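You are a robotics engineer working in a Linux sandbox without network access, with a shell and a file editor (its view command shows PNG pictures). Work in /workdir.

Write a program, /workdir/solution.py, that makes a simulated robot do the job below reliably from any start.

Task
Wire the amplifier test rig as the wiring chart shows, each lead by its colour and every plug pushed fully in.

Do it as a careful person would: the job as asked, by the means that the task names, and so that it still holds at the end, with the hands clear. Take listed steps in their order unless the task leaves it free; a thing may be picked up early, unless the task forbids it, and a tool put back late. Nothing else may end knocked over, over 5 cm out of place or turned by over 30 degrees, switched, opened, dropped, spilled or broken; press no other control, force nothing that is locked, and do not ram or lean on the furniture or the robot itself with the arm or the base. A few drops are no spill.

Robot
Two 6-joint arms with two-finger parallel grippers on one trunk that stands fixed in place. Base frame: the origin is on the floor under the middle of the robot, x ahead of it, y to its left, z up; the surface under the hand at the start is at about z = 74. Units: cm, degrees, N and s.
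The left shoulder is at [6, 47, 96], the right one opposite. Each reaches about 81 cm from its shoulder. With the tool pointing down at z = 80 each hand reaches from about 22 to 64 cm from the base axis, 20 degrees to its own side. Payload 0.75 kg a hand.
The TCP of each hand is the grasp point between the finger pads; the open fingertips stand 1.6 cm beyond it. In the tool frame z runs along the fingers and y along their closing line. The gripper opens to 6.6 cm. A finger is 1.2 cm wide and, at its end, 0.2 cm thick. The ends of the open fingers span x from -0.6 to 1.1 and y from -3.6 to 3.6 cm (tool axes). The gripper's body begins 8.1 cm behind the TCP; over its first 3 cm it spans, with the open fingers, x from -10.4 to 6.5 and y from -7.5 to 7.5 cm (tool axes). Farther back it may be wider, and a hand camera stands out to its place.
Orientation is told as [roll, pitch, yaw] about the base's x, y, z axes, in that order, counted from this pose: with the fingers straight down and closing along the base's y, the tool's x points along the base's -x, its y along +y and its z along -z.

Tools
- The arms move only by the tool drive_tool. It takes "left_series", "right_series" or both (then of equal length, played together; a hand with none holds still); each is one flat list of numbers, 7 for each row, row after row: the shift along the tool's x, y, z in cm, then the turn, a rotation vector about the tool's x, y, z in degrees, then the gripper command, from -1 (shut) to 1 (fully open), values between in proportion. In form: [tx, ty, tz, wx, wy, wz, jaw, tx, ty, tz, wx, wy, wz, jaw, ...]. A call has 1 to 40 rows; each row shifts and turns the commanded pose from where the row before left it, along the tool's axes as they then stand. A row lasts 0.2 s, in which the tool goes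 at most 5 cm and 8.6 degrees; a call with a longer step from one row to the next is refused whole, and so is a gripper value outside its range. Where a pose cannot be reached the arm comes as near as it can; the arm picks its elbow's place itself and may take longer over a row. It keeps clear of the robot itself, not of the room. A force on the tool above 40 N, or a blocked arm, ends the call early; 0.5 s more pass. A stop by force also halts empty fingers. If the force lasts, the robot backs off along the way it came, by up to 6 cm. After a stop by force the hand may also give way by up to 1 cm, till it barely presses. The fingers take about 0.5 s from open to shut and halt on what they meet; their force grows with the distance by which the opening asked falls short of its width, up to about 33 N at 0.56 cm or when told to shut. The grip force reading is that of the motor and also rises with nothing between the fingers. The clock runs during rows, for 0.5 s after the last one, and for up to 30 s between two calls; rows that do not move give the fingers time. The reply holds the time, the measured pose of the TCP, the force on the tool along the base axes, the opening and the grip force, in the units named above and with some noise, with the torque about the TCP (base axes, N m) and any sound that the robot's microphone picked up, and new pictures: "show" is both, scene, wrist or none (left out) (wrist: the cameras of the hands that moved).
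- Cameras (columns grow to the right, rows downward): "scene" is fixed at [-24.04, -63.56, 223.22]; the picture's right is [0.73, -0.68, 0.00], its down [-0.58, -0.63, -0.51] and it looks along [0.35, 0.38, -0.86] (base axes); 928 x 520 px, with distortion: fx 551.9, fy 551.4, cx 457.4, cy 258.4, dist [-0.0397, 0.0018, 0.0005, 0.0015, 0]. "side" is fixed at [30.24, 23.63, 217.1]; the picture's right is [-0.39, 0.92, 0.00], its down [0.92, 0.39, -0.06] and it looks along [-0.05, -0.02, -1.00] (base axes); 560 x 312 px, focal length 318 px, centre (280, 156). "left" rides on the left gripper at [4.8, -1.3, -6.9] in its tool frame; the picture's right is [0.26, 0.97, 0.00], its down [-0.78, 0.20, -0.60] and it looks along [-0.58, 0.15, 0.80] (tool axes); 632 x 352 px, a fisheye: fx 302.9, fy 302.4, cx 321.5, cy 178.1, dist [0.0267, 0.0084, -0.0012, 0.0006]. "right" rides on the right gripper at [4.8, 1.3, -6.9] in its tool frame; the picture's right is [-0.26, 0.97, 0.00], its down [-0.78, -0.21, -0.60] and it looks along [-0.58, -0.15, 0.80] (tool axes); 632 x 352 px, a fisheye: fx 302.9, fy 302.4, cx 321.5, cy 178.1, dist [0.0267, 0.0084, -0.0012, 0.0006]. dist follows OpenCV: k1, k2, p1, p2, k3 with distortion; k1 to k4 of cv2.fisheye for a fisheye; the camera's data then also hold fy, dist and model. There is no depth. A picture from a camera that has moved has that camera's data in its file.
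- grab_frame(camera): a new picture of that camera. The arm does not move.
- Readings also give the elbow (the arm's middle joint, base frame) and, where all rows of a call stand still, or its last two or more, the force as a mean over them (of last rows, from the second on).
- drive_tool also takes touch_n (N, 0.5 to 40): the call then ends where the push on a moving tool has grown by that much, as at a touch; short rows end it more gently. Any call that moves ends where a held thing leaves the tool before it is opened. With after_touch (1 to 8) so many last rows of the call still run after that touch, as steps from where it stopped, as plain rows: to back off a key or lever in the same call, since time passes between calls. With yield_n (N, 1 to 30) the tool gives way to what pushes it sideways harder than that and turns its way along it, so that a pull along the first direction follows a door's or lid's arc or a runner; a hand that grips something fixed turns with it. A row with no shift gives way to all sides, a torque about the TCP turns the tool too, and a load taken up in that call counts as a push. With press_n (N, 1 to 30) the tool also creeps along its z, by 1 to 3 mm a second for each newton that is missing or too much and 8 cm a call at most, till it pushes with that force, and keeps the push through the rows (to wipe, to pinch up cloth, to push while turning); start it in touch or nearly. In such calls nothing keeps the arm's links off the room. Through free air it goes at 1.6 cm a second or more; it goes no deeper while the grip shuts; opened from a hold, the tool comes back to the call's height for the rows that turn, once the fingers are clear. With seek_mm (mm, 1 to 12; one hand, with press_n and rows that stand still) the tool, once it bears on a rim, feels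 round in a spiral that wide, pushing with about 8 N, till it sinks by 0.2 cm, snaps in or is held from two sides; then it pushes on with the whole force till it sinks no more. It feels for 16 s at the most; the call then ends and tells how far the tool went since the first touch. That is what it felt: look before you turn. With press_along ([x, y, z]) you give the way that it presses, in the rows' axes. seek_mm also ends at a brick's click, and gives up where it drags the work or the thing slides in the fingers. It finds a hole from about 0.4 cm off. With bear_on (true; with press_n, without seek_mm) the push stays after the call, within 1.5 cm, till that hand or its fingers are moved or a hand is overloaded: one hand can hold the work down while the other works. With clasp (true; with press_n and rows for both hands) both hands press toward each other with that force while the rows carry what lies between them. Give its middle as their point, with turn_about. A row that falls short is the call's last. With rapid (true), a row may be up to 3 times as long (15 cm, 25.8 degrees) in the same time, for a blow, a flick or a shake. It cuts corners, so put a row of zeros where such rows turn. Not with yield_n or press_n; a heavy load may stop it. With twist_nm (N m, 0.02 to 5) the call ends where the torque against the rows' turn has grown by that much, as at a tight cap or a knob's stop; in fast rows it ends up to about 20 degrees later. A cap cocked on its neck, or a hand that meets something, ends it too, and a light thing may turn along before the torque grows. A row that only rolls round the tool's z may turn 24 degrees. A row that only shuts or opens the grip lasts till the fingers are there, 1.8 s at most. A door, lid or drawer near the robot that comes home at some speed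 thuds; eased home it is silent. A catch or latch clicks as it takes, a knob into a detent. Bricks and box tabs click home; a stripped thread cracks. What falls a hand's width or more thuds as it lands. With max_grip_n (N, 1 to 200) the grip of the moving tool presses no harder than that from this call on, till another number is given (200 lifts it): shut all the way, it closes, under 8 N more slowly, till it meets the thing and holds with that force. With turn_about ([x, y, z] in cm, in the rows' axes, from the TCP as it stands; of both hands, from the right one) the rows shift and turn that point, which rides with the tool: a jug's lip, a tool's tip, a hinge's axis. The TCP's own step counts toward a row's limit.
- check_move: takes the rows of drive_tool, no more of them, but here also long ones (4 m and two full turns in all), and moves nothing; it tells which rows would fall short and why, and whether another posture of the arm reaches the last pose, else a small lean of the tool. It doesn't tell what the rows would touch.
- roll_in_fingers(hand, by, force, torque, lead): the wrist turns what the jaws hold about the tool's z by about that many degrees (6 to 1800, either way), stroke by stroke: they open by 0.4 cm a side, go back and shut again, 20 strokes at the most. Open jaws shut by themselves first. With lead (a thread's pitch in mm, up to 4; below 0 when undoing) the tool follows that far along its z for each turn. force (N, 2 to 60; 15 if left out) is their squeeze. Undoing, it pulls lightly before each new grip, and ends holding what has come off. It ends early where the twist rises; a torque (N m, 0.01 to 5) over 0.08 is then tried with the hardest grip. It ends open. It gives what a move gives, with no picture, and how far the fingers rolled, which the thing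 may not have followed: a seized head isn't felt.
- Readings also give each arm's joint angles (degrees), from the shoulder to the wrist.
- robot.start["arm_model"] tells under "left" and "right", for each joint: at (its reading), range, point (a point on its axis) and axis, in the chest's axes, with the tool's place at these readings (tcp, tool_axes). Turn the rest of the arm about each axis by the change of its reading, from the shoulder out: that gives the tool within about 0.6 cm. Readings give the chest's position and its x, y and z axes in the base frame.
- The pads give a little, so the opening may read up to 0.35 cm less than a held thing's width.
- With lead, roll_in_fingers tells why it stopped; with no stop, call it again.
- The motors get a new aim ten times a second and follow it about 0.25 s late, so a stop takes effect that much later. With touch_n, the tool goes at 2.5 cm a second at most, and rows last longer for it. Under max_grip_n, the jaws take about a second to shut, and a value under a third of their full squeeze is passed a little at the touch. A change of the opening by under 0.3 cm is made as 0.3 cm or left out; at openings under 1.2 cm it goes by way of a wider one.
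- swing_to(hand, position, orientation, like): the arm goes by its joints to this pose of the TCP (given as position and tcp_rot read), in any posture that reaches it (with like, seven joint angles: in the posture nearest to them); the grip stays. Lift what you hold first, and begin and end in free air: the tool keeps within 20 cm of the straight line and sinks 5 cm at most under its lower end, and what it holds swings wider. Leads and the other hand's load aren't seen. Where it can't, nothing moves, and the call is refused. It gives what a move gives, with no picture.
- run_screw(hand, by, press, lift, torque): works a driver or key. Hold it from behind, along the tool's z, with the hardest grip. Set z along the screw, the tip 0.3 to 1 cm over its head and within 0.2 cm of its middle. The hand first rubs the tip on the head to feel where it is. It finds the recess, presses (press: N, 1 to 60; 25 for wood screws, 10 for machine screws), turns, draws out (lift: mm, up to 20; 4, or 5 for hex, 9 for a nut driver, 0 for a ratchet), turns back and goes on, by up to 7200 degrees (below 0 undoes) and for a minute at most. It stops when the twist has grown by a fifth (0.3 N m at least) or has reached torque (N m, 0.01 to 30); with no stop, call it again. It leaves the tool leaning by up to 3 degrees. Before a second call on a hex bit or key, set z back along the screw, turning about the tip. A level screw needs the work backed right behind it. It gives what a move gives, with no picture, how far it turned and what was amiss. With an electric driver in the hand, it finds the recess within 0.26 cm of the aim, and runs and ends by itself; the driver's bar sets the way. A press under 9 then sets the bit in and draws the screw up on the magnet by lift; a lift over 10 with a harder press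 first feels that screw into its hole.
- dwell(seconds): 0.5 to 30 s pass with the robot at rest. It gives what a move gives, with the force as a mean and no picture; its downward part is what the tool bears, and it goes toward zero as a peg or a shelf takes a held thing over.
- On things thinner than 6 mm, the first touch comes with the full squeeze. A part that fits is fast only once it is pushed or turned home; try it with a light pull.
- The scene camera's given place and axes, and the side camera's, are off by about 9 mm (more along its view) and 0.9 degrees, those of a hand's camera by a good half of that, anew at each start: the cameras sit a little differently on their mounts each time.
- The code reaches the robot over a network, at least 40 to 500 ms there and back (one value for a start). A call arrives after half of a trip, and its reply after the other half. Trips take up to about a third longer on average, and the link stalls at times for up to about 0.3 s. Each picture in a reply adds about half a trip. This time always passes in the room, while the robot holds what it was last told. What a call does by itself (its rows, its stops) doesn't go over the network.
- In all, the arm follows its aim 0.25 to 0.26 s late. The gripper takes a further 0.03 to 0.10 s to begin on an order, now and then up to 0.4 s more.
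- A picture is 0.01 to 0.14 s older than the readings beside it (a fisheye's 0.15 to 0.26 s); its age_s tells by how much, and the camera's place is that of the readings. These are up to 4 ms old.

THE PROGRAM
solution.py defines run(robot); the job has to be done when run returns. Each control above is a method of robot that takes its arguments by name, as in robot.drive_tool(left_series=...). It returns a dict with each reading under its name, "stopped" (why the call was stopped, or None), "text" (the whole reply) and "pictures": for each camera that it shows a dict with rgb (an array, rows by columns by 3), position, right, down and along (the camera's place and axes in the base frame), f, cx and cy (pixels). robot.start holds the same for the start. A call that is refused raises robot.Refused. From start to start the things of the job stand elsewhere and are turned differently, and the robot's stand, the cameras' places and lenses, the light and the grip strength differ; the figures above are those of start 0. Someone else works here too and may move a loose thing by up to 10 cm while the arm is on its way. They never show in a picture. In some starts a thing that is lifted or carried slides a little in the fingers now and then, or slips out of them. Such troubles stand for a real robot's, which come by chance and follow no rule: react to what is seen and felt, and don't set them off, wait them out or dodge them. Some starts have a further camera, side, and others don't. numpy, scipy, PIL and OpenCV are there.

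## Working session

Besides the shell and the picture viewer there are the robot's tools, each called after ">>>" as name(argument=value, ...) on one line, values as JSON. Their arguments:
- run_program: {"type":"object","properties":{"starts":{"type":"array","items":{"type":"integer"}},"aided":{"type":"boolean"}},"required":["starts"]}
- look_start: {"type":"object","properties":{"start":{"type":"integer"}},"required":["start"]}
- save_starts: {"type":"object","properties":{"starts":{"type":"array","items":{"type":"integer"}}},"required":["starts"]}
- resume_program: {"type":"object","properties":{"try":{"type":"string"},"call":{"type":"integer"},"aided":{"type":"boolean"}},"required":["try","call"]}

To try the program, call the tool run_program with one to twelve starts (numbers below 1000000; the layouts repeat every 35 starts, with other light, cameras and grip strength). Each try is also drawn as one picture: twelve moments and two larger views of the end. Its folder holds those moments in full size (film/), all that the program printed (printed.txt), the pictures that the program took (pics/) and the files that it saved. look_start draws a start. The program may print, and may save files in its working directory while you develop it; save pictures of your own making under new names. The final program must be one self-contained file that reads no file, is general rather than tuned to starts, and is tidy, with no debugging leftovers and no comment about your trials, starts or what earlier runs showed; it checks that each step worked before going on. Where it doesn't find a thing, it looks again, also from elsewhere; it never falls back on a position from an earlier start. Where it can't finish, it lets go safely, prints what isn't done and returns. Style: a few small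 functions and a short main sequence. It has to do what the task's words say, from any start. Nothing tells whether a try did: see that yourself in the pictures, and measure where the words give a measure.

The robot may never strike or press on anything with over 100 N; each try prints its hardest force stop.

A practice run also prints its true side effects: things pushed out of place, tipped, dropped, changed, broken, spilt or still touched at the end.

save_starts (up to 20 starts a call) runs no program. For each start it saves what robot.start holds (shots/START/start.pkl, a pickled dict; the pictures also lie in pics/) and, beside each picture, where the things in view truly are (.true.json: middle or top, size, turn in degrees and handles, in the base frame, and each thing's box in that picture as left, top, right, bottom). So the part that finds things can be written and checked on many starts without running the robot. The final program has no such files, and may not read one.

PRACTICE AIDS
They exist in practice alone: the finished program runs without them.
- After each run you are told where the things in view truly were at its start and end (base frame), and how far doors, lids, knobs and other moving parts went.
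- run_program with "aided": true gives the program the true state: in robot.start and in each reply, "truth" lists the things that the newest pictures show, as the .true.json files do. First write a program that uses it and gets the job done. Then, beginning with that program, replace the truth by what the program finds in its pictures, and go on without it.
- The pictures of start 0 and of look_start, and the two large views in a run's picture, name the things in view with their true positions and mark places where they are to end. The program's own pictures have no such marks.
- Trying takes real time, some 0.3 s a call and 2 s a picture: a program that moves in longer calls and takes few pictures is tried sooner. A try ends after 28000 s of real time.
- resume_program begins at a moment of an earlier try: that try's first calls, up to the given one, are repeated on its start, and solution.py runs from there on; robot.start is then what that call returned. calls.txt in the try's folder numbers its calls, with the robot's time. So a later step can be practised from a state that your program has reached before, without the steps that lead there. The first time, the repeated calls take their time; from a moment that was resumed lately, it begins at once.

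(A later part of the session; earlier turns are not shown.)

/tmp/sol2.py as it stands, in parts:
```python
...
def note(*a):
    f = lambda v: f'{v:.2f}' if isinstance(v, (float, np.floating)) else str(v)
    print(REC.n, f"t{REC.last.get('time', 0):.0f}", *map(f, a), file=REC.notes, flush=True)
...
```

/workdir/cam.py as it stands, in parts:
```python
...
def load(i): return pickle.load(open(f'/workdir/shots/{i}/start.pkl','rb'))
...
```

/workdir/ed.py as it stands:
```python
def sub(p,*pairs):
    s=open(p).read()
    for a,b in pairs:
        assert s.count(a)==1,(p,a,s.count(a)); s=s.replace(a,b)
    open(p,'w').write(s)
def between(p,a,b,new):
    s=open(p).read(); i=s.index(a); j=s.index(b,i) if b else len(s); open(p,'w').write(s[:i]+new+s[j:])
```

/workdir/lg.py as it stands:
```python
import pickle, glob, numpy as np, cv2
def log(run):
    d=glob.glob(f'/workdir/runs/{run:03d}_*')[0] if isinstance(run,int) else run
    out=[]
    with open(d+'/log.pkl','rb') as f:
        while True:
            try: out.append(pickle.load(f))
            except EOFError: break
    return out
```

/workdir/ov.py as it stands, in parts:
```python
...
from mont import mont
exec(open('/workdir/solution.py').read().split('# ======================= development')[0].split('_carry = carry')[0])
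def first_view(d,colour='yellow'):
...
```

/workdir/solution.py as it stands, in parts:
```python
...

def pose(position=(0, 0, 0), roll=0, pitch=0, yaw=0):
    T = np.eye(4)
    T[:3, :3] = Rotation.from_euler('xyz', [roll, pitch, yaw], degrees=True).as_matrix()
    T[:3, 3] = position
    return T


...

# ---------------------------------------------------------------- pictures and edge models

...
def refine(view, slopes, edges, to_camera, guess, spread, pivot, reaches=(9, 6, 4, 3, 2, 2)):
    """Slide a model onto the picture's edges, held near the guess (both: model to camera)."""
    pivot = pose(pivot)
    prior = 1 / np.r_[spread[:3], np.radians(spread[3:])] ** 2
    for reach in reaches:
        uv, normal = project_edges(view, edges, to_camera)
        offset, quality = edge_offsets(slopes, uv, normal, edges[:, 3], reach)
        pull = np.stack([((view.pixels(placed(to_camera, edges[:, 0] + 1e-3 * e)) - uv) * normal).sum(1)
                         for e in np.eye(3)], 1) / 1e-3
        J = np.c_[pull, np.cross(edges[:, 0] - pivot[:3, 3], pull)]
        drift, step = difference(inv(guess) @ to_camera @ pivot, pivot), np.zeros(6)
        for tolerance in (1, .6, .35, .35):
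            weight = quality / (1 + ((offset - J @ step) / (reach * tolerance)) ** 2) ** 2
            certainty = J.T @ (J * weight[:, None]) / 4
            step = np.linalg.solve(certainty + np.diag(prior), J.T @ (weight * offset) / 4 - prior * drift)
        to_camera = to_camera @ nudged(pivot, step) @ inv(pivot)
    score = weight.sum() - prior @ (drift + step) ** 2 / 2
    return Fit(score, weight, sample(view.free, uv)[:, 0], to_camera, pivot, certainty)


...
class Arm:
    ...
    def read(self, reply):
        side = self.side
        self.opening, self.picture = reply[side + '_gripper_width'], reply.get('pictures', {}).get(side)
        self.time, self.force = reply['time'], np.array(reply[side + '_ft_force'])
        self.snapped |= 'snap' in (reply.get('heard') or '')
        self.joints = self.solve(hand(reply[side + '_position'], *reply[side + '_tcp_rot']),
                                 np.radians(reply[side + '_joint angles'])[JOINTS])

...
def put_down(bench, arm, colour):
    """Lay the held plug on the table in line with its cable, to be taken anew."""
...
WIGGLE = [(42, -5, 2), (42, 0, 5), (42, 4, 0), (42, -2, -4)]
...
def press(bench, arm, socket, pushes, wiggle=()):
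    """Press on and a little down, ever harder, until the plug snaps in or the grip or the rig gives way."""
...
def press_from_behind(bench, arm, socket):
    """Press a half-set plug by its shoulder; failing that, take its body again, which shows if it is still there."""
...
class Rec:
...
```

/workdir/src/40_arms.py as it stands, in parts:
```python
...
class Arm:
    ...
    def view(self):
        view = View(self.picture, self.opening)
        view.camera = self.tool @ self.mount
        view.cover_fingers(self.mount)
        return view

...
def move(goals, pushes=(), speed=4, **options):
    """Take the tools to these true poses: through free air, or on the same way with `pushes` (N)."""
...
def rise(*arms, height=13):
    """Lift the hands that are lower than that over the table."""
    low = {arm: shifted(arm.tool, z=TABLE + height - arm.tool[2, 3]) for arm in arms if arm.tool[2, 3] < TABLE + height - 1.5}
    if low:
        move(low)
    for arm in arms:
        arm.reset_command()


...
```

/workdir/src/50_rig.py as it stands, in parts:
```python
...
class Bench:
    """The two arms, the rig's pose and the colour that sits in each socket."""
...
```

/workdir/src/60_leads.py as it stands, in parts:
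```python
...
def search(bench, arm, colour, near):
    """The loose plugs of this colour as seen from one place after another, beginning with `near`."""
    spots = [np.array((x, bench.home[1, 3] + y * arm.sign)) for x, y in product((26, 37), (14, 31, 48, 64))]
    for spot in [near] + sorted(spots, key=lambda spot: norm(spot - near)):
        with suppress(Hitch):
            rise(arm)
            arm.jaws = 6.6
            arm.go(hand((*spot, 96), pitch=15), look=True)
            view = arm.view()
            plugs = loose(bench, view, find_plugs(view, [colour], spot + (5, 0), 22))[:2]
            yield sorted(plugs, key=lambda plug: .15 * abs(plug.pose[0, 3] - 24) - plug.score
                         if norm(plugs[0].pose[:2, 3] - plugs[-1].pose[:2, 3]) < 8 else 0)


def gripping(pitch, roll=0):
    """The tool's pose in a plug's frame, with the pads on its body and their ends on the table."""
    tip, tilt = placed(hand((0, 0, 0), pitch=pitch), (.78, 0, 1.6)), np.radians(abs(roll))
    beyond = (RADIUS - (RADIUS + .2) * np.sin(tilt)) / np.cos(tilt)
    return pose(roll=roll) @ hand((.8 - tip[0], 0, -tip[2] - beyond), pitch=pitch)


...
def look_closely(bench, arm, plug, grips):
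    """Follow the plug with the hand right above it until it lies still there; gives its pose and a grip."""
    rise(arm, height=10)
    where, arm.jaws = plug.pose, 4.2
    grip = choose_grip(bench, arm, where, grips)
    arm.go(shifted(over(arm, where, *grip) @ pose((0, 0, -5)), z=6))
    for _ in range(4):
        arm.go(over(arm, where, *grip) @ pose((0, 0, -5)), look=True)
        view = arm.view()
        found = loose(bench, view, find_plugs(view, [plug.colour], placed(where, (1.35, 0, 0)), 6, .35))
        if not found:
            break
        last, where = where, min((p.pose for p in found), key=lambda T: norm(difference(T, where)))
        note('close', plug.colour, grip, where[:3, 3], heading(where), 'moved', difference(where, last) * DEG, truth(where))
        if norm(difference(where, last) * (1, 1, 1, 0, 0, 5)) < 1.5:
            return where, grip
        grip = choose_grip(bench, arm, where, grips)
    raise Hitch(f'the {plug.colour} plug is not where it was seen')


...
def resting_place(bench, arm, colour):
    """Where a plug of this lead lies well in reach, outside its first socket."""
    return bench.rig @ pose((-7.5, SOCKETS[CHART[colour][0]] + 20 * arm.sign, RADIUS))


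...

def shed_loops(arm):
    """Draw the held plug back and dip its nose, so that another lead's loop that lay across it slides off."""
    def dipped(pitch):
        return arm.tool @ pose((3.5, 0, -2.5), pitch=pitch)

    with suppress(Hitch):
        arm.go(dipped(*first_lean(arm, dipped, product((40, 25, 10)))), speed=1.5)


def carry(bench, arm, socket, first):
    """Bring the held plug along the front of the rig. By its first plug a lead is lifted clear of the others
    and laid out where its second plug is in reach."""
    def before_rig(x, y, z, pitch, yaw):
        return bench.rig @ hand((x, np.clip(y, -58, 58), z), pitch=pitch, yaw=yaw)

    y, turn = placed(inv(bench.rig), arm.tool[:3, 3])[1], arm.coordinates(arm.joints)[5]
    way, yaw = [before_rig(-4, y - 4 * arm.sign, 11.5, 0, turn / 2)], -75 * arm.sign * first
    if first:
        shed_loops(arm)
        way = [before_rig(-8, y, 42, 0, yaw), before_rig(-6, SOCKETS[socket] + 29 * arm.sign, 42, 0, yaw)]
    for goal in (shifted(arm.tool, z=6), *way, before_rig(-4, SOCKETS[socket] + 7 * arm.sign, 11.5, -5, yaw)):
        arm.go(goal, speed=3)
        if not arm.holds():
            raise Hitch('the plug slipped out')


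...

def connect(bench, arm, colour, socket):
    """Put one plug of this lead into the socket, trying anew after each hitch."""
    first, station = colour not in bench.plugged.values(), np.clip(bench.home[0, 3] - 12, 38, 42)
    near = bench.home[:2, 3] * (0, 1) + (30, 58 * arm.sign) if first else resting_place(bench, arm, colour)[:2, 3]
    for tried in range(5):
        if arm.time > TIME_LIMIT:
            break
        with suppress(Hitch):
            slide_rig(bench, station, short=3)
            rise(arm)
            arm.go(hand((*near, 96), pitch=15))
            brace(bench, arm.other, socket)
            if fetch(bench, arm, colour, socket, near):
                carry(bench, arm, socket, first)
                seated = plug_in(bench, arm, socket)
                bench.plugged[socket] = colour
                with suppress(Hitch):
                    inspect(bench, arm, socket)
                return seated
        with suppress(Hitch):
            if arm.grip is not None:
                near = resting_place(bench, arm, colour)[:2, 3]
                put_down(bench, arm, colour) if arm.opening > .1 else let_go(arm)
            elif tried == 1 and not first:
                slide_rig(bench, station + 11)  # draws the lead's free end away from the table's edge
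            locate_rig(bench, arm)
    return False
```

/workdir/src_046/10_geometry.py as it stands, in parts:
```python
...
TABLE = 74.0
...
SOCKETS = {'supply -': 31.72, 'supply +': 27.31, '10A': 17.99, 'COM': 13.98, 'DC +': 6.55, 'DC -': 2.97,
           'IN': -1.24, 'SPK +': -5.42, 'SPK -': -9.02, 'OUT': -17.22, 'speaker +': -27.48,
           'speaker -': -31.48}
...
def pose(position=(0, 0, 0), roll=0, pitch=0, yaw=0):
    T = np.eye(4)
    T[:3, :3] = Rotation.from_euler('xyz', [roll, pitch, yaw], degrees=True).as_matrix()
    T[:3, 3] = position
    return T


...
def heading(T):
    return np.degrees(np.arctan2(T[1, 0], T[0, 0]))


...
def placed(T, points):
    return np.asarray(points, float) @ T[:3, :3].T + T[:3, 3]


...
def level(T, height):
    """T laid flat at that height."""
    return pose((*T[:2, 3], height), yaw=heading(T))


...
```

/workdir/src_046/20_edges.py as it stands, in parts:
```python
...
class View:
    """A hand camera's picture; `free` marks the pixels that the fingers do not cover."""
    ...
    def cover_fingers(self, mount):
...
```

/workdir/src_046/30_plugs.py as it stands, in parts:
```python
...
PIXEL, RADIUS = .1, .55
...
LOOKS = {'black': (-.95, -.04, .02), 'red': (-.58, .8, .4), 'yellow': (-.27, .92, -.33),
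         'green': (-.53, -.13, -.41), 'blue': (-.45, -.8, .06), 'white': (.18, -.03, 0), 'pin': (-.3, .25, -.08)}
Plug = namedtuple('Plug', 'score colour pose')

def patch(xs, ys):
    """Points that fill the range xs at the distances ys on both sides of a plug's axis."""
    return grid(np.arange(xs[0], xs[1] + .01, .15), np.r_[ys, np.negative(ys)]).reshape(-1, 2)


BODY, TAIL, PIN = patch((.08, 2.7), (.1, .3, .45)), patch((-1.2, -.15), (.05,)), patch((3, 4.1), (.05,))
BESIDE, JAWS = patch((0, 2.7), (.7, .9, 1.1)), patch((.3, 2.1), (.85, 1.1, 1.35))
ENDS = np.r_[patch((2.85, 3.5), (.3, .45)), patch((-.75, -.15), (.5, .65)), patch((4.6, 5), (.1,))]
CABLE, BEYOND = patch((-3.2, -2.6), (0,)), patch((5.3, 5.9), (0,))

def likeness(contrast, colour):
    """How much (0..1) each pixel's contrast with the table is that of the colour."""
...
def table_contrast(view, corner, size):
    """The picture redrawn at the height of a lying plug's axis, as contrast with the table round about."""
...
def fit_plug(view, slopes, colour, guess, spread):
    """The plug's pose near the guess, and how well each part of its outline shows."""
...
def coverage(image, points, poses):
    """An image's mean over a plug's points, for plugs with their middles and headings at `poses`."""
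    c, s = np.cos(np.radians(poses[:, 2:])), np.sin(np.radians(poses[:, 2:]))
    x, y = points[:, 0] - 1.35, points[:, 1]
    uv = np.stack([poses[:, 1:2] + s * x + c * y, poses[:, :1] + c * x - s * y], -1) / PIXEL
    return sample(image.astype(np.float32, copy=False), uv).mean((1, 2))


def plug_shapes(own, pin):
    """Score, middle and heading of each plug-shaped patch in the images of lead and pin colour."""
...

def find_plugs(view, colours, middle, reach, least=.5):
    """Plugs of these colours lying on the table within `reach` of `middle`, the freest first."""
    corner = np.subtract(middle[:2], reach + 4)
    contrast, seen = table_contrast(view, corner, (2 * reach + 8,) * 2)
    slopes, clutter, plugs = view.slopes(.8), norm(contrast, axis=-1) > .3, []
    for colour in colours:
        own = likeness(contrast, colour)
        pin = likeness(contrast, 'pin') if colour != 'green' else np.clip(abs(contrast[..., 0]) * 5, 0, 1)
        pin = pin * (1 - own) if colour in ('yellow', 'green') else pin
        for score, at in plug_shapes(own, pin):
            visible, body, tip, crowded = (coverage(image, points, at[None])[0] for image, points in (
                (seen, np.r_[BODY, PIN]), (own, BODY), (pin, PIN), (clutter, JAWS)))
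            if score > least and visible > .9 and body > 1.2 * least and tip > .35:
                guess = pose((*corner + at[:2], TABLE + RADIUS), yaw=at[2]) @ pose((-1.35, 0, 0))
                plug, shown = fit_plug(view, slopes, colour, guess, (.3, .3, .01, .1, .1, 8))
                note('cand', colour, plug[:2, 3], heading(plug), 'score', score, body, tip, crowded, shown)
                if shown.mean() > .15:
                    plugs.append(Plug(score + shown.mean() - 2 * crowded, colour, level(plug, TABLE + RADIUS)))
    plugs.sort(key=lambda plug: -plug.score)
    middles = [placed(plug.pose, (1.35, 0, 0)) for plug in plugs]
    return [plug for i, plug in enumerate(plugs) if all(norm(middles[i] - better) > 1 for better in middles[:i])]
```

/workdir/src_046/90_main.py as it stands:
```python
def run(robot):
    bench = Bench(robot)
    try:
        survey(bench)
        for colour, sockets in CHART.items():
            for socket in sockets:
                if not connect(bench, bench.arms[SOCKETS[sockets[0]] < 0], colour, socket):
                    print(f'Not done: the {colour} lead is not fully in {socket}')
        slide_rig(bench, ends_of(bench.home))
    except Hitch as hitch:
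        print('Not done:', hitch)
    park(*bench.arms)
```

```bash
cd /workdir && PYTHONPATH=. python - <<'E'
from ed import *
between('src/60_leads.py','def shed_loops(arm):','def carry(','')
sub('src/60_leads.py', ("        shed_loops(arm)\n",""),
 ("find_plugs(view, [colour], spot + (5, 0), 22)","find_plugs(view, colour, spot + (5, 0), 22)"),
 ("find_plugs(view, [plug.colour], placed(","find_plugs(view, plug.colour, placed("),
 ('''def gripping(pitch, roll=0):
''','''def arm_for(bench, colour):
    return bench.arms[SOCKETS[CHART[colour][0]] < 0]


def store(bench, arm):
    """Where this arm's loose leads are looked for first."""
    return np.array([30, bench.home[1, 3] + 58 * arm.sign])


def next_lead(bench, colours):
    """The first of these leads, or another of them that lies across one of its plugs."""
    arm = arm_for(bench, colours[0])
    plugs = next(search(bench, arm, colours[0], store(bench, arm)), [])
    note('next', colours[0], [plug.under for plug in plugs])
    return next((plug.under for plug in plugs if plug.under in colours), colours[0])


def gripping(pitch, roll=0):
'''),
 ('''def connect(bench, arm, colour, socket):
''','''def connect(bench, colour, socket):
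'''),
 ('''    first, station = colour not in bench.plugged.values(), np.clip(bench.home[0, 3] - 12, 38, 42)
    near = bench.home[:2, 3] * (0, 1) + (30, 58 * arm.sign) if first else resting_place(bench, arm, colour)[:2, 3]
''','''    arm, station = arm_for(bench, colour), np.clip(bench.home[0, 3] - 12, 38, 42)
    first = colour not in bench.plugged.values()
    near = store(bench, arm) if first else resting_place(bench, arm, colour)[:2, 3]
'''))
sub('src/90_main.py', ('''    bench = Bench(robot)
''','''    bench, colours = Bench(robot), list(CHART)
'''),('''        for colour, sockets in CHART.items():
            for socket in sockets:
                if not connect(bench, bench.arms[SOCKETS[sockets[0]] < 0], colour, socket):
''','''        while colours:
            colour = next_lead(bench, colours)
            colours.remove(colour)
            for socket in CHART[colour]:
                if not connect(bench, colour, socket):
'''))
sub('src/40_arms.py', ("        move(low)\n","        move(low, speed=2.5)\n"))
sub('src/30_plugs.py', ("'score colour pose'","'score colour pose under'"),
 ("CABLE, BEYOND =","BANDS = [patch((x, x + .2), (.1, .3)) for x in np.arange(-1, 4.2, .15)]\nCABLE, BEYOND ="))
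between('src/30_plugs.py','def find_plugs(','    plugs.sort(','''def lead_across(looks, colour, at):
    """The colour of another lead that lies across the plug at this place, if any. Bare pins look white."""
    across = {other: max(coverage(looks[other], band, at[None])[0] for band in BANDS)
              for other in CHART if other not in (colour, 'white')}
    return max(across, key=across.get) if max(across.values()) > .35 else None


def find_plugs(view, colour, middle, reach, least=.5):
    """Plugs of this colour lying on the table within `reach` of `middle`, the freest first."""
    corner = np.subtract(middle[:2], reach + 4)
    contrast, seen = table_contrast(view, corner, (2 * reach + 8,) * 2)
    slopes, clutter, plugs = view.slopes(.8), norm(contrast, axis=-1) > .3, []
    looks = {name: likeness(contrast, name) for name in LOOKS}
    own, pin = looks[colour], looks['pin'] if colour != 'green' else np.clip(abs(contrast[..., 0]) * 5, 0, 1)
    pin = pin * (1 - own) if colour in ('yellow', 'green') else pin
    for score, at in plug_shapes(own, pin):
        visible, body, tip, crowded = (coverage(image, points, at[None])[0] for image, points in (
            (seen, np.r_[BODY, PIN]), (own, BODY), (pin, PIN), (clutter, JAWS)))
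        if score > least and visible > .9 and body > 1.2 * least and tip > .35:
            guess = pose((*corner + at[:2], TABLE + RADIUS), yaw=at[2]) @ pose((-1.35, 0, 0))
            plug, shown = fit_plug(view, slopes, colour, guess, (.3, .3, .01, .1, .1, 8))
            note('cand', colour, plug[:2, 3], heading(plug), 'score', score, body, tip, crowded, shown)
            if shown.mean() > .15:
                plugs.append(Plug(score + shown.mean() - 2 * crowded, colour, level(plug, TABLE + RADIUS),
                                  lead_across(looks, colour, at)))
''')
E
LIMIT="(1450, 60)" python build.py; cat > cr3.py <<'E'
from ov import *
import ov,time; ov.note=lambda *a:None
V=pickle.load(open('overviews.pkl','rb')); t=time.time()
for (d,c),(pic,op,cam,mount,at) in V.items():
    v=View(pic,op); v.camera=cam; v.cover_fingers(mount)
    P=find_plugs(v,c,at+(5,0),22)[:2]
    if any(p.under for p in P) or not P: print(d,c,[p.under for p in P])
print((time.time()-t)/len(V))
E
python cr3.py
```

```text
1294 lines
045_start0 green [None, 'black']
046_start37 blue [None, 'black']
042_start6 yellow ['red']
042_start12 green [None, 'blue']
047_start16 yellow ['red', 'red']
046_start51 yellow ['red', None]
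047_start51 yellow ['red', 'red']
045_start17 blue [None, 'black']
046_start53 blue [None, 'black']
047_start32 yellow [None, 'red']
0.2545844810764964
```

```bash
cd /workdir && cat > fake.py <<'E'
"""Run solution.py against an ideal arm that replays pictures: catches slips of the pen only."""
import sys,os,pickle
os.makedirs('/tmp/rp',exist_ok=True)
exec(open('/workdir/solution.py').read())
from lg import log
L=log('runs/046_start58')
REC=Rec(None,'/workdir/runs/046_start58',5000,out='/tmp/rp')
class R:
    Refused=ValueError; start=L[0][2]; i=379
    def drive_tool(s,**k):
        r=dict(L[s.i][2]); 
        if k.get('show')=='wrist': r['pictures']=L[s.j][2]['pictures']
        print('drive',{a:len(b)//7 for a,b in k.items() if a!='show'},k['show']); return r
    def check_move(s,**k): return {'text':'in reach'}
    def swing_to(s,**k): return L[s.i][2]
r=R(); b=Bench(r); b.home=b.rig=pose((37.5,6,74),yaw=-1.7)
l,a=b.arms
for arm in b.arms:
    p=L[0][2]['pictures'][arm.side]; cam=pose(p['position']); cam[:3,:3]=np.transpose([p[k] for k in('right','down','along')]); arm.mount=inv(arm.tool)@cam
    arm.read(L[379][2]); arm.command=arm.joints
r.j=381; a.grip=gripping(-15); l.braced=14
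press(b,a,'IN',(40,45),WIGGLE)
try: press_from_behind(b,a,'IN')
except Hitch as h: print(h)
put_down(b,a,'green')
r.j=167; print(next_lead(b,['black','green']))
E
python fake.py 2>&1 | tail -42 | uniq -c; grep -n "def run" -A18 solution.py | head -22
```

```text
      1 drive {'right_series': 14} none
      1 drive {'right_series': 3} none
      1 drive {'right_series': 5} none
      1 drive {'right_series': 4} none
      1 drive {'right_series': 6} none
      1 drive {'right_series': 4} none
      1 drive {'right_series': 12} none
      1 drive {'right_series': 2} wrist
      1 the plug is not in its socket
      2 drive {'right_series': 5} none
      1 drive {'right_series': 16} none
      1 drive {'right_series': 4} none
      1 drive {'right_series': 2} none
      2 drive {'right_series': 16} none
      3 drive {'right_series': 15} none
      2 drive {'right_series': 4} none
      1 drive {'left_series': 5} none
      1 drive {'left_series': 16} wrist
      1 black
1217:def run(robot):
1218-    bench, colours = Bench(robot), list(CHART)
1219-    try:
1220-        survey(bench)
1221-        while colours:
1222-            colour = next_lead(bench, colours)
1223-            colours.remove(colour)
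1224-            for socket in CHART[colour]:
1225-                if not connect(bench, colour, socket):
1226-                    print(f'Not done: the {colour} lead is not fully in {socket}')
1227-        slide_rig(bench, ends_of(bench.home))
1228-    except Hitch as hitch:
1229-        print('Not done:', hitch)
1230-    park(*bench.arms)
1231-
1232-
1233-# ======================= development harness
1234-import pickle, os, traceback, time as _time
1235-DEG = np.array([1, 1, 1, 57.3, 57.3, 57.3])
--
1286:def run(robot, out='.'):
1287-    global REC
```

>>> run_program(starts=[86,102,76,82,97,98,99,101,75,93,83,104], aided=false)

```text
start 86: the program ran to its end; ended at 1044 s after 553 calls; force stops 3, the hardest at 42 N; side effects: none; picture: runs/048_start86/film.png
truly, at the start (base frame, cm): patch lead middle [28.4, 56.5, 74.5]; banana plug middle [31.6, 45.9, 74.6], turned -157.0 degrees; banana plug middle [35.1, 47.3, 74.6], turned -157.0 degrees; patch lead middle [34.4, 71.6, 74.2]; banana plug middle [27.4, 62.6, 74.6], turned 152.0 degrees; banana plug middle [30.7, 60.8, 74.6], turned 152.0 degrees; patch lead middle [43.1, 69.6, 74.2]; banana plug middle [39.1, 58.9, 74.6], turned 169.0 degrees; banana plug middle [42.9, 58.2, 74.6], turned 169.0 degrees; patch lead middle [25.5, -70.6, 74.2]; jack plug middle [24.2, -59.4, 74.6], turned -3.0 degrees; jack plug middle [28.0, -59.6, 74.6], turned -3.0 degrees; patch lead middle [35.3, -79.9, 74.3]; banana plug middle [33.7, -69.4, 74.6], turned -1.0 degrees; banana plug middle [37.5, -69.5, 74.6], turned -1.0 degrees; patch lead middle [40.0, -73.9, 74.2]
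truly, at the end (base frame, cm): patch lead middle [40.1, 19.4, 75.9]; banana plug middle [50.7, 15.2, 78.3], turned -90.0 degrees; banana plug middle [50.8, 24.5, 78.3], turned -90.0 degrees; patch lead middle [40.7, 7.9, 76.0]; banana plug middle [50.7, 11.2, 78.3], turned -90.0 degrees; banana plug middle [50.6, 3.8, 78.3], turned -91.0 degrees; patch lead middle [43.6, 14.5, 77.3]; banana plug middle [50.8, 28.9, 78.3], turned -90.0 degrees; banana plug middle [50.6, 0.2, 78.3], turned -91.0 degrees; patch lead middle [41.8, -11.9, 76.2]; jack plug middle [50.3, -20.0, 78.3], turned -91.0 degrees; jack plug middle [50.5, -4.0, 78.3], turned -90.0 degrees; patch lead middle [41.9, -19.8, 77.4]; banana plug middle [50.3, -30.3, 78.3], turned -91.0 degrees; banana plug middle [50.6, -8.2, 78.3], turned -90.0 degrees; patch lead middle [43.0, -22.9, 76.6]
calls 553 sim 1044.1 real 7180

start 102: the program ran to its end; ended at 966 s after 493 calls; force stops 1, the hardest at 41 N; side effects: none; picture: runs/048_start102/film.png
truly, at the start (base frame, cm): patch lead middle [28.9, 71.9, 74.6]; banana plug middle [29.1, 60.6, 74.6], turned -170.0 degrees; banana plug middle [32.8, 61.3, 74.6], turned -170.0 degrees; patch lead middle [33.2, 82.9, 74.2]; banana plug middle [26.5, 73.7, 74.6], turned 154.0 degrees; banana plug middle [29.9, 72.0, 74.6], turned 154.0 degrees; patch lead middle [47.0, 80.9, 74.2]; banana plug middle [43.2, 70.2, 74.6], turned 170.0 degrees; banana plug middle [47.0, 69.5, 74.6], turned 170.0 degrees; patch lead middle [23.2, -68.6, 74.2]; jack plug middle [25.5, -57.6, 74.6], turned -22.0 degrees; jack plug middle [29.0, -59.0, 74.6], turned -22.0 degrees; patch lead middle [36.1, -70.1, 74.3]; banana plug middle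 [34.9, -59.9, 74.6], turned -2.0 degrees; banana plug middle [38.6, -60.0, 74.6], turned -2.0 degrees; patch lead middle [42.2, -63.7, 74.2]
truly, at the end (base frame, cm): patch lead middle [39.8, 29.6, 76.0]; banana plug middle [50.4, 26.1, 78.3], turned -90.0 degrees; banana plug middle [50.3, 35.4, 78.3], turned -90.0 degrees; patch lead middle [40.3, 18.6, 76.0]; banana plug middle [50.4, 22.0, 78.3], turned -90.0 degrees; banana plug middle [50.4, 14.7, 78.3], turned -90.0 degrees; patch lead middle [43.5, 25.3, 77.3]; banana plug middle [50.3, 39.7, 78.4], turned -89.0 degrees; banana plug middle [50.3, 11.1, 78.3], turned -90.0 degrees; patch lead middle [41.6, -1.1, 76.1]; jack plug middle [50.2, -9.1, 78.3], turned -90.0 degrees; jack plug middle [50.2, 6.8, 78.3], turned -89.0 degrees; patch lead middle [43.2, -9.5, 77.4]; banana plug middle [50.3, -19.4, 78.3], turned -90.0 degrees; banana plug middle [50.4, 2.6, 78.3], turned -89.0 degrees; patch lead middle [42.2, -12.2, 76.9]
calls 493 sim 966.3 real 6737

start 76: the program ran to its end; ended at 1039 s after 595 calls; force stops 1, the hardest at 40 N; side effects: none; picture: runs/048_start76/film.png
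truly, at the start (base frame, cm): patch lead middle [23.0, 62.9, 74.6]; banana plug middle [27.5, 52.8, 74.6], turned -149.0 degrees; banana plug middle [30.7, 54.8, 74.6], turned -149.0 degrees; patch lead middle [28.1, 71.1, 74.2]; banana plug middle [21.2, 62.1, 74.6], turned 152.0 degrees; banana plug middle [24.5, 60.3, 74.6], turned 152.0 degrees; patch lead middle [40.8, 72.9, 74.2]; banana plug middle [34.8, 63.2, 74.6], turned 158.0 degrees; banana plug middle [38.3, 61.8, 74.6], turned 158.0 degrees; patch lead middle [21.6, -74.8, 74.2]; jack plug middle [21.2, -65.3, 74.6], turned 9.0 degrees; jack plug middle [24.9, -64.7, 74.6], turned 9.0 degrees; patch lead middle [28.9, -72.9, 74.2]; banana plug middle [29.3, -61.6, 74.6], turned -12.0 degrees; banana plug middle [33.0, -62.3, 74.6], turned -12.0 degrees; patch lead middle [39.1, -70.2, 74.2]
truly, at the end (base frame, cm): patch lead middle [34.5, 24.7, 76.1]; banana plug middle [45.2, 20.5, 78.3], turned -90.0 degrees; banana plug middle [45.2, 29.8, 78.3], turned -90.0 degrees; patch lead middle [36.1, 13.0, 76.0]; banana plug middle [45.3, 9.1, 78.3], turned -90.0 degrees; banana plug middle [45.3, 16.5, 78.3], turned -90.0 degrees; patch lead middle [37.9, 19.7, 77.3]; banana plug middle [45.1, 34.2, 78.3], turned -89.0 degrees; banana plug middle [45.3, 5.5, 78.3], turned -90.0 degrees; patch lead middle [38.4, -7.2, 76.5]; jack plug middle [45.3, 1.3, 78.3], turned 91.0 degrees; jack plug middle [45.4, -14.7, 78.3], turned -90.0 degrees; patch lead middle [37.3, -14.0, 76.8]; banana plug middle [45.5, -25.0, 78.3], turned -90.0 degrees; banana plug middle [45.4, -2.9, 78.3], turned -89.0 degrees; patch lead middle [37.3, -17.9, 76.8]
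calls 595 sim 1038.9 real 7701

start 82: the program ran to its end; ended at 847 s after 528 calls; force stops 2, the hardest at 40 N; side effects: none; picture: runs/048_start82/film.png
truly, at the start (base frame, cm): patch lead middle [30.4, 62.2, 74.2]; banana plug middle [24.1, 52.7, 74.6], turned 156.0 degrees; banana plug middle [27.6, 51.2, 74.6], turned 156.0 degrees; patch lead middle [22.7, 71.0, 74.2]; banana plug middle [19.5, 60.1, 74.6], turned 173.0 degrees; banana plug middle [23.2, 59.6, 74.6], turned 173.0 degrees; patch lead middle [44.3, 67.3, 74.2]; banana plug middle [37.3, 58.3, 74.6], turned 151.0 degrees; banana plug middle [40.6, 56.5, 74.6], turned 151.0 degrees; patch lead middle [27.3, -78.5, 74.2]; jack plug middle [22.3, -68.4, 74.6], turned 17.0 degrees; jack plug middle [26.0, -67.3, 74.6], turned 17.0 degrees; patch lead middle [28.1, -71.4, 74.7]; banana plug middle [29.6, -60.2, 74.6], turned -18.0 degrees; banana plug middle [33.2, -61.3, 74.6], turned -18.0 degrees; patch lead middle [38.5, -76.3, 74.2]
truly, at the end (base frame, cm): patch lead middle [34.8, 19.0, 75.9]; banana plug middle [45.5, 14.6, 78.3], turned -90.0 degrees; banana plug middle [45.5, 23.9, 78.3], turned -90.0 degrees; patch lead middle [35.8, 7.9, 76.4]; banana plug middle [45.4, 3.2, 78.3], turned -90.0 degrees; banana plug middle [45.5, 10.6, 78.3], turned -90.0 degrees; patch lead middle [38.3, 13.8, 77.5]; banana plug middle [45.5, 28.2, 78.3], turned -90.0 degrees; banana plug middle [45.4, -0.4, 78.3], turned -91.0 degrees; patch lead middle [38.8, -16.1, 76.7]; jack plug middle [45.3, -4.7, 78.3], turned -90.0 degrees; jack plug middle [45.1, -20.6, 78.3], turned -90.0 degrees; patch lead middle [37.9, -19.6, 76.9]; banana plug middle [45.3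, -30.9, 78.3], turned -91.0 degrees; banana plug middle [45.4, -8.9, 78.3], turned -90.0 degrees; patch lead middle [37.9, -23.5, 76.6]
calls 528 sim 847.1 real 6255

start 97: the program ran to its end; ended at 936 s after 483 calls; force stops 0; side effects: none; picture: runs/048_start97/film.png
truly, at the start (base frame, cm): patch lead middle [23.6, 72.6, 74.2]; banana plug middle [25.9, 61.5, 74.6], turned -159.0 degrees; banana plug middle [29.4, 62.9, 74.6], turned -159.0 degrees; patch lead middle [41.2, 78.0, 74.2]; banana plug middle [34.5, 68.9, 74.6], turned 153.0 degrees; banana plug middle [37.9, 67.2, 74.6], turned 153.0 degrees; patch lead middle [45.3, 67.6, 74.2]; banana plug middle [39.5, 57.8, 74.6], turned 159.0 degrees; banana plug middle [43.0, 56.4, 74.6], turned 159.0 degrees; patch lead middle [31.3, -61.6, 74.3]; jack plug middle [26.4, -51.6, 74.6], turned 18.0 degrees; jack plug middle [29.7, -50.5, 74.6], turned 12.0 degrees; patch lead middle [35.7, -63.9, 74.3]; banana plug middle [35.9, -53.2, 74.6], turned -13.0 degrees; banana plug middle [38.1, -52.4, 74.6], turned -4.0 degrees; patch lead middle [43.5, -66.3, 74.2]
truly, at the end (base frame, cm): patch lead middle [39.7, 29.9, 75.9]; banana plug middle [50.3, 25.8, 78.3], turned -90.0 degrees; banana plug middle [50.4, 35.1, 78.3], turned -90.0 degrees; patch lead middle [40.3, 18.4, 76.0]; banana plug middle [50.4, 21.8, 78.3], turned -90.0 degrees; banana plug middle [50.3, 14.4, 78.3], turned -91.0 degrees; patch lead middle [43.5, 25.1, 77.5]; banana plug middle [50.4, 39.5, 78.4], turned -90.0 degrees; banana plug middle [50.3, 10.8, 78.3], turned -91.0 degrees; patch lead middle [41.6, -1.3, 76.1]; jack plug middle [50.1, -9.3, 78.3], turned -91.0 degrees; jack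 plug middle [50.2, 6.6, 78.3], turned -90.0 degrees; patch lead middle [42.1, -8.6, 76.8]; banana plug middle [50.2, -19.7, 78.3], turned -91.0 degrees; banana plug middle [50.3, 2.4, 78.3], turned -90.0 degrees; patch lead middle [42.0, -12.4, 76.8]
calls 483 sim 936.2 real 6550

start 98: the program ran to its end; ended at 1031 s after 615 calls; force stops 2, the hardest at 40 N; side effects: none; picture: runs/048_start98/film.png
truly, at the start (base frame, cm): patch lead middle [39.6, 60.6, 74.2]; banana plug middle [36.7, 50.2, 74.6], turned 161.0 degrees; banana plug middle [40.3, 49.0, 74.6], turned 161.0 degrees; patch lead middle [24.9, 71.1, 74.2]; banana plug middle [23.1, 59.9, 74.6], turned -179.0 degrees; banana plug middle [26.9, 59.9, 74.6], turned -179.0 degrees; patch lead middle [40.5, 75.7, 74.2]; banana plug middle [42.4, 64.4, 74.6], turned -161.0 degrees; banana plug middle [46.0, 65.7, 74.6], turned -161.0 degrees; patch lead middle [24.1, -74.3, 74.3]; jack plug middle [20.3, -63.6, 74.6], turned 10.0 degrees; jack plug middle [24.1, -63.1, 74.6], turned 9.0 degrees; patch lead middle [29.4, -75.5, 74.3]; banana plug middle [28.8, -64.5, 74.6], turned -5.0 degrees; banana plug middle [32.0, -64.2, 74.6], turned -5.0 degrees; patch lead middle [35.0, -78.2, 74.2]
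truly, at the end (base frame, cm): patch lead middle [35.0, 18.7, 75.9]; banana plug middle [45.5, 15.4, 78.3], turned -90.0 degrees; banana plug middle [45.5, 24.7, 78.3], turned -90.0 degrees; patch lead middle [35.4, 7.9, 76.0]; banana plug middle [45.4, 11.4, 78.3], turned -90.0 degrees; banana plug middle [45.4, 4.0, 78.3], turned -91.0 degrees; patch lead middle [38.3, 14.7, 77.2]; banana plug middle [45.6, 29.1, 78.3], turned -90.0 degrees; banana plug middle [45.4, 0.4, 78.3], turned -91.0 degrees; patch lead middle [38.9, -14.9, 76.9]; jack plug middle [45.2, -3.8, 78.3], turned -90.0 degrees; jack plug middle [45.0, -19.8, 78.3], turned -90.0 degrees; patch lead middle [37.9, -18.8, 76.6]; banana plug middle [45.1, -30.1, 78.3], turned -91.0 degrees; banana plug middle [45.3, -8.0, 78.3], turned -90.0 degrees; patch lead middle [37.8, -22.6, 76.6]
calls 615 sim 1031.2 real 7444

start 99: the program ran to its end; ended at 1191 s after 663 calls; force stops 0; side effects: none; picture: runs/048_start99/film.png
truly, at the start (base frame, cm): patch lead middle [30.9, 65.7, 74.3]; banana plug middle [31.4, 54.4, 74.6], turned -171.0 degrees; banana plug middle [35.1, 55.1, 74.6], turned -171.0 degrees; patch lead middle [24.9, 72.6, 74.3]; banana plug middle [25.6, 61.6, 74.6], turned -170.0 degrees; banana plug middle [28.4, 61.7, 74.6], turned -173.0 degrees; patch lead middle [35.8, 74.5, 74.3]; banana plug middle [32.3, 63.2, 74.6], turned 171.0 degrees; banana plug middle [37.6, 63.3, 74.6], turned 179.0 degrees; patch lead middle [26.5, -70.1, 74.2]; jack plug middle [25.8, -58.9, 74.6], turned -6.0 degrees; jack plug middle [29.5, -59.3, 74.6], turned -6.0 degrees; patch lead middle [38.1, -67.2, 74.2]; banana plug middle [33.8, -57.4, 74.6],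 turned 29.0 degrees; banana plug middle [37.1, -55.6, 74.6], turned 29.0 degrees; patch lead middle [43.8, -74.0, 74.2]
truly, at the end (base frame, cm): patch lead middle [42.6, 27.3, 76.8]; banana plug middle [50.3, 30.7, 78.4], turned -90.0 degrees; banana plug middle [50.4, 21.4, 78.3], turned 135.0 degrees; patch lead middle [40.4, 13.8, 76.0]; banana plug middle [50.4, 17.4, 78.3], turned -90.0 degrees; banana plug middle [50.4, 10.0, 78.3], turned -90.0 degrees; patch lead middle [42.9, 20.8, 77.2]; banana plug middle [50.3, 35.1, 78.3], turned -90.0 degrees; banana plug middle [50.3, 6.4, 78.3], turned -91.0 degrees; patch lead middle [41.6, -5.7, 76.2]; jack plug middle [50.2, -13.8, 78.3], turned -91.0 degrees; jack plug middle [50.3, 2.2, 78.3], turned -90.0 degrees; patch lead middle [31.2, -22.2, 74.8]; banana plug middle [50.2, -24.1, 78.3], turned -90.0 degrees; banana plug middle [18.1, -23.6, 64.4], turned 145.0 degrees; patch lead middle [41.7, -17.9, 77.3]
Not done: the blue lead is not fully in SPK +
calls 663 sim 1190.7 real 8386

start 101: the program ran to its end; ended at 1107 s after 545 calls; force stops 1, the hardest at 40 N; side effects: none; picture: runs/048_start101/film.png
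truly, at the start (base frame, cm): patch lead middle [30.8, 61.3, 74.2]; banana plug middle [27.3, 50.4, 74.6], turned 172.0 degrees; banana plug middle [31.1, 49.9, 74.6], turned 172.0 degrees; patch lead middle [42.2, 57.9, 74.2]; banana plug middle [37.2, 47.7, 74.6], turned 163.0 degrees; banana plug middle [40.8, 46.6, 74.6], turned 163.0 degrees; patch lead middle [47.9, 73.3, 74.2]; banana plug middle [44.3, 62.5, 74.6], turned 171.0 degrees; banana plug middle [48.1, 61.9, 74.6], turned 171.0 degrees; patch lead middle [27.8, -78.6, 74.2]; jack plug middle [26.9, -67.5, 74.6], turned -2.0 degrees; jack plug middle [30.7, -67.7, 74.6], turned -2.0 degrees; patch lead middle [40.1, -78.6, 74.3]; banana plug middle [34.4, -68.2, 74.6], turned 22.0 degrees; banana plug middle [36.5, -68.5, 74.6], turned 30.0 degrees; patch lead middle [43.8, -76.3, 74.3]
truly, at the end (base frame, cm): patch lead middle [39.9, 19.9, 75.9]; banana plug middle [50.6, 15.4, 78.3], turned -91.0 degrees; banana plug middle [50.6, 24.7, 78.3], turned -91.0 degrees; patch lead middle [40.5, 8.5, 75.9]; banana plug middle [50.5, 11.4, 78.3], turned -90.0 degrees; banana plug middle [50.4, 4.0, 78.3], turned -91.0 degrees; patch lead middle [43.3, 14.8, 77.3]; banana plug middle [50.7, 29.1, 78.3], turned -90.0 degrees; banana plug middle [50.4, 0.4, 78.3], turned -91.0 degrees; patch lead middle [41.9, -11.7, 76.2]; jack plug middle [50.1, -19.8, 78.3], turned -91.0 degrees; jack plug middle [50.2, -3.8, 78.3], turned -90.0 degrees; patch lead middle [43.1, -18.8, 76.4]; banana plug middle [50.3, -8.0, 78.3], turned -90.0 degrees; banana plug middle [50.0, -30.1, 78.3], turned -91.0 degrees; patch lead middle [42.4, -22.6, 76.6]
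calls 545 sim 1107.2 real 7247

start 75: the program ran to its end; ended at 945 s after 549 calls; force stops 1, the hardest at 40 N; side effects: none; picture: runs/048_start75/film.png
truly, at the start (base frame, cm): patch lead middle [33.0, 61.8, 74.2]; banana plug middle [35.6, 50.7, 74.6], turned -157.0 degrees; banana plug middle [39.1, 52.2, 74.6], turned -157.0 degrees; patch lead middle [22.6, 60.1, 74.2]; banana plug middle [25.4, 49.1, 74.6], turned -156.0 degrees; banana plug middle [28.9, 50.6, 74.6], turned -156.0 degrees; patch lead middle [46.6, 69.9, 74.2]; banana plug middle [41.1, 60.0, 74.6], turned 160.0 degrees; banana plug middle [44.6, 58.7, 74.6], turned 160.0 degrees; patch lead middle [25.5, -80.0, 74.3]; jack plug middle [26.6, -69.3, 74.6], turned -16.0 degrees; jack plug middle [30.3, -70.4, 74.6], turned -16.0 degrees; patch lead middle [33.4, -74.4, 74.2]; banana plug middle [34.1, -63.0, 74.6], turned -13.0 degrees; banana plug middle [37.8, -63.9, 74.6], turned -13.0 degrees; patch lead middle [43.5, -76.3, 74.2]
truly, at the end (base frame, cm): patch lead middle [40.0, 20.1, 75.9]; banana plug middle [50.6, 15.4, 78.3], turned -91.0 degrees; banana plug middle [50.7, 24.7, 78.3], turned -90.0 degrees; patch lead middle [40.4, 7.9, 76.1]; banana plug middle [50.6, 11.4, 78.3], turned -90.0 degrees; banana plug middle [50.4, 4.0, 78.3], turned -91.0 degrees; patch lead middle [43.4, 14.8, 77.5]; banana plug middle [50.7, 29.1, 78.3], turned -90.0 degrees; banana plug middle [50.5, 0.4, 78.3], turned -91.0 degrees; patch lead middle [42.4, -12.7, 76.5]; jack plug middle [50.2, -19.8, 78.3], turned -91.0 degrees; jack plug middle [50.3, -3.8, 78.3], turned -90.0 degrees; patch lead middle [42.1, -19.0, 76.9]; banana plug middle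 [50.2, -30.1, 78.3], turned -91.0 degrees; banana plug middle [50.4, -8.0, 78.3], turned -90.0 degrees; patch lead middle [42.9, -22.6, 76.6]
calls 549 sim 944.8 real 6838

start 93: the program ran to its end; ended at 856 s after 513 calls; force stops 3, the hardest at 40 N; side effects: none; picture: runs/048_start93/film.png
truly, at the start (base frame, cm): patch lead middle [46.7, 67.8, 74.2]; banana plug middle [43.1, 57.0, 74.6], turned 172.0 degrees; banana plug middle [46.9, 56.4, 74.6], turned 172.0 degrees; patch lead middle [32.3, 74.7, 74.2]; banana plug middle [33.6, 63.4, 74.6], turned -164.0 degrees; banana plug middle [37.2, 64.4, 74.6], turned -164.0 degrees; patch lead middle [45.2, 75.6, 74.3]; banana plug middle [42.0, 64.1, 74.6], turned 177.0 degrees; banana plug middle [47.1, 64.8, 74.6], turned 172.0 degrees; patch lead middle [25.2, -69.9, 74.2]; jack plug middle [26.4, -59.8, 74.6], turned -28.0 degrees; jack plug middle [29.8, -61.6, 74.6], turned -28.0 degrees; patch lead middle [33.9, -67.1, 74.2]; banana plug middle [34.4, -55.7, 74.6], turned -12.0 degrees; banana plug middle [38.1, -56.5, 74.6], turned -12.0 degrees; patch lead middle [43.5, -66.3, 74.2]
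truly, at the end (base frame, cm): patch lead middle [40.0, 29.8, 75.8]; banana plug middle [50.6, 25.4, 78.3], turned -90.0 degrees; banana plug middle [50.8, 34.7, 78.3], turned -90.0 degrees; patch lead middle [40.5, 17.9, 76.0]; banana plug middle [50.6, 21.4, 78.3], turned -90.0 degrees; banana plug middle [50.6, 14.1, 78.3], turned -91.0 degrees; patch lead middle [43.9, 24.7, 77.6]; banana plug middle [50.8, 39.1, 78.4], turned -90.0 degrees; banana plug middle [50.5, 10.5, 78.3], turned -91.0 degrees; patch lead middle [41.6, -0.9, 76.5]; jack plug middle [50.2, -9.7, 78.3], turned -91.0 degrees; jack plug middle [50.4, 6.2, 78.3], turned -90.0 degrees; patch lead middle [42.3, -9.0, 76.8]; banana plug middle [50.3, -20.0, 78.3], turned -91.0 degrees; banana plug middle [50.5, 2.0, 78.3], turned -90.0 degrees; patch lead middle [42.1, -12.8, 76.8]
calls 513 sim 855.9 real 6628

start 83: the program ran to its end; ended at 876 s after 498 calls; force stops 1, the hardest at 48 N; side effects: none; picture: runs/048_start83/film.png
truly, at the start (base frame, cm): patch lead middle [40.4, 61.4, 74.2]; banana plug middle [36.1, 50.9, 74.6], turned 167.0 degrees; banana plug middle [39.8, 50.1, 74.6], turned 167.0 degrees; patch lead middle [22.6, 66.8, 74.2]; banana plug middle [25.0, 55.7, 74.6], turned -158.0 degrees; banana plug middle [28.6, 57.1, 74.6], turned -158.0 degrees; patch lead middle [46.4, 70.1, 74.2]; banana plug middle [44.7, 58.8, 74.6], turned -179.0 degrees; banana plug middle [48.5, 58.9, 74.6], turned -179.0 degrees; patch lead middle [30.3, -74.1, 74.2]; jack plug middle [27.9, -63.9, 74.6], turned 18.0 degrees; jack plug middle [31.5, -62.7, 74.6], turned 18.0 degrees; patch lead middle [33.0, -80.1, 74.4]; banana plug middle [33.1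, -69.5, 74.6], turned -9.0 degrees; banana plug middle [36.9, -70.2, 74.6], turned -9.0 degrees; patch lead middle [36.3, -74.5, 74.2]
truly, at the end (base frame, cm): patch lead middle [39.9, 19.4, 75.9]; banana plug middle [50.5, 14.8, 78.3], turned -90.0 degrees; banana plug middle [50.7, 24.1, 78.3], turned -90.0 degrees; patch lead middle [40.4, 7.3, 76.0]; banana plug middle [50.4, 10.8, 78.3], turned -90.0 degrees; banana plug middle [50.5, 3.4, 78.3], turned -91.0 degrees; patch lead middle [43.4, 14.1, 77.4]; banana plug middle [50.7, 28.4, 78.3], turned -90.0 degrees; banana plug middle [50.4, -0.2, 78.3], turned -91.0 degrees; patch lead middle [41.7, -12.6, 76.3]; jack plug middle [50.2, -20.4, 78.3], turned -91.0 degrees; jack plug middle [50.3, -4.5, 78.3], turned -90.0 degrees; patch lead middle [42.0, -20.3, 77.4]; banana plug middle [50.1, -30.7, 78.3], turned -91.0 degrees; banana plug middle [50.4, -8.7, 78.3], turned -90.0 degrees; patch lead middle [42.9, -23.3, 76.7]
calls 498 sim 875.9 real 6684

start 104: the program ran to its end; ended at 819 s after 496 calls; force stops 1, the hardest at 40 N; side effects: none; picture: runs/048_start104/film.png
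truly, at the start (base frame, cm): patch lead middle [37.9, 65.3, 74.4]; banana plug middle [32.3, 55.7, 74.6], turned 158.0 degrees; banana plug middle [35.8, 54.2, 74.6], turned 158.0 degrees; patch lead middle [24.0, 82.4, 74.2]; banana plug middle [21.8, 71.3, 74.6], turned 179.0 degrees; banana plug middle [25.6, 71.2, 74.6], turned 179.0 degrees; patch lead middle [32.3, 78.4, 74.2]; banana plug middle [33.5, 67.1, 74.6], turned -165.0 degrees; banana plug middle [37.1, 68.1, 74.6], turned -165.0 degrees; patch lead middle [16.9, -73.7, 74.2]; jack plug middle [15.1, -62.5, 74.6], turned -10.0 degrees; jack plug middle [18.9, -63.1, 74.6], turned -10.0 degrees; patch lead middle [26.9, -66.8, 74.2]; banana plug middle [22.9, -56.1, 74.6], turned 11.0 degrees; banana plug middle [26.6, -55.4, 74.6], turned 11.0 degrees; patch lead middle [37.2, -70.5, 74.2]
truly, at the end (base frame, cm): patch lead middle [30.1, 24.7, 75.9]; banana plug middle [40.7, 20.7, 78.3], turned -90.0 degrees; banana plug middle [40.7, 30.0, 78.3], turned -90.0 degrees; patch lead middle [31.1, 14.2, 76.4]; banana plug middle [40.6, 9.3, 78.3], turned -90.0 degrees; banana plug middle [40.7, 16.7, 78.3], turned -90.0 degrees; patch lead middle [33.9, 20.0, 77.5]; banana plug middle [40.7, 34.4, 78.3], turned -90.0 degrees; banana plug middle [40.6, 5.7, 78.3], turned -91.0 degrees; patch lead middle [32.6, -6.8, 76.1]; jack plug middle [40.5, 1.5, 78.3], turned -90.0 degrees; jack plug middle [40.5, -14.5, 78.3], turned -90.0 degrees; patch lead middle [32.2, -13.8, 76.8]; banana plug middle [40.5, -24.8, 78.3], turned -91.0 degrees; banana plug middle [40.5, -2.7, 78.3], turned -90.0 degrees; patch lead middle [32.4, -17.6, 76.8]
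calls 496 sim 819.0 real 5298
```

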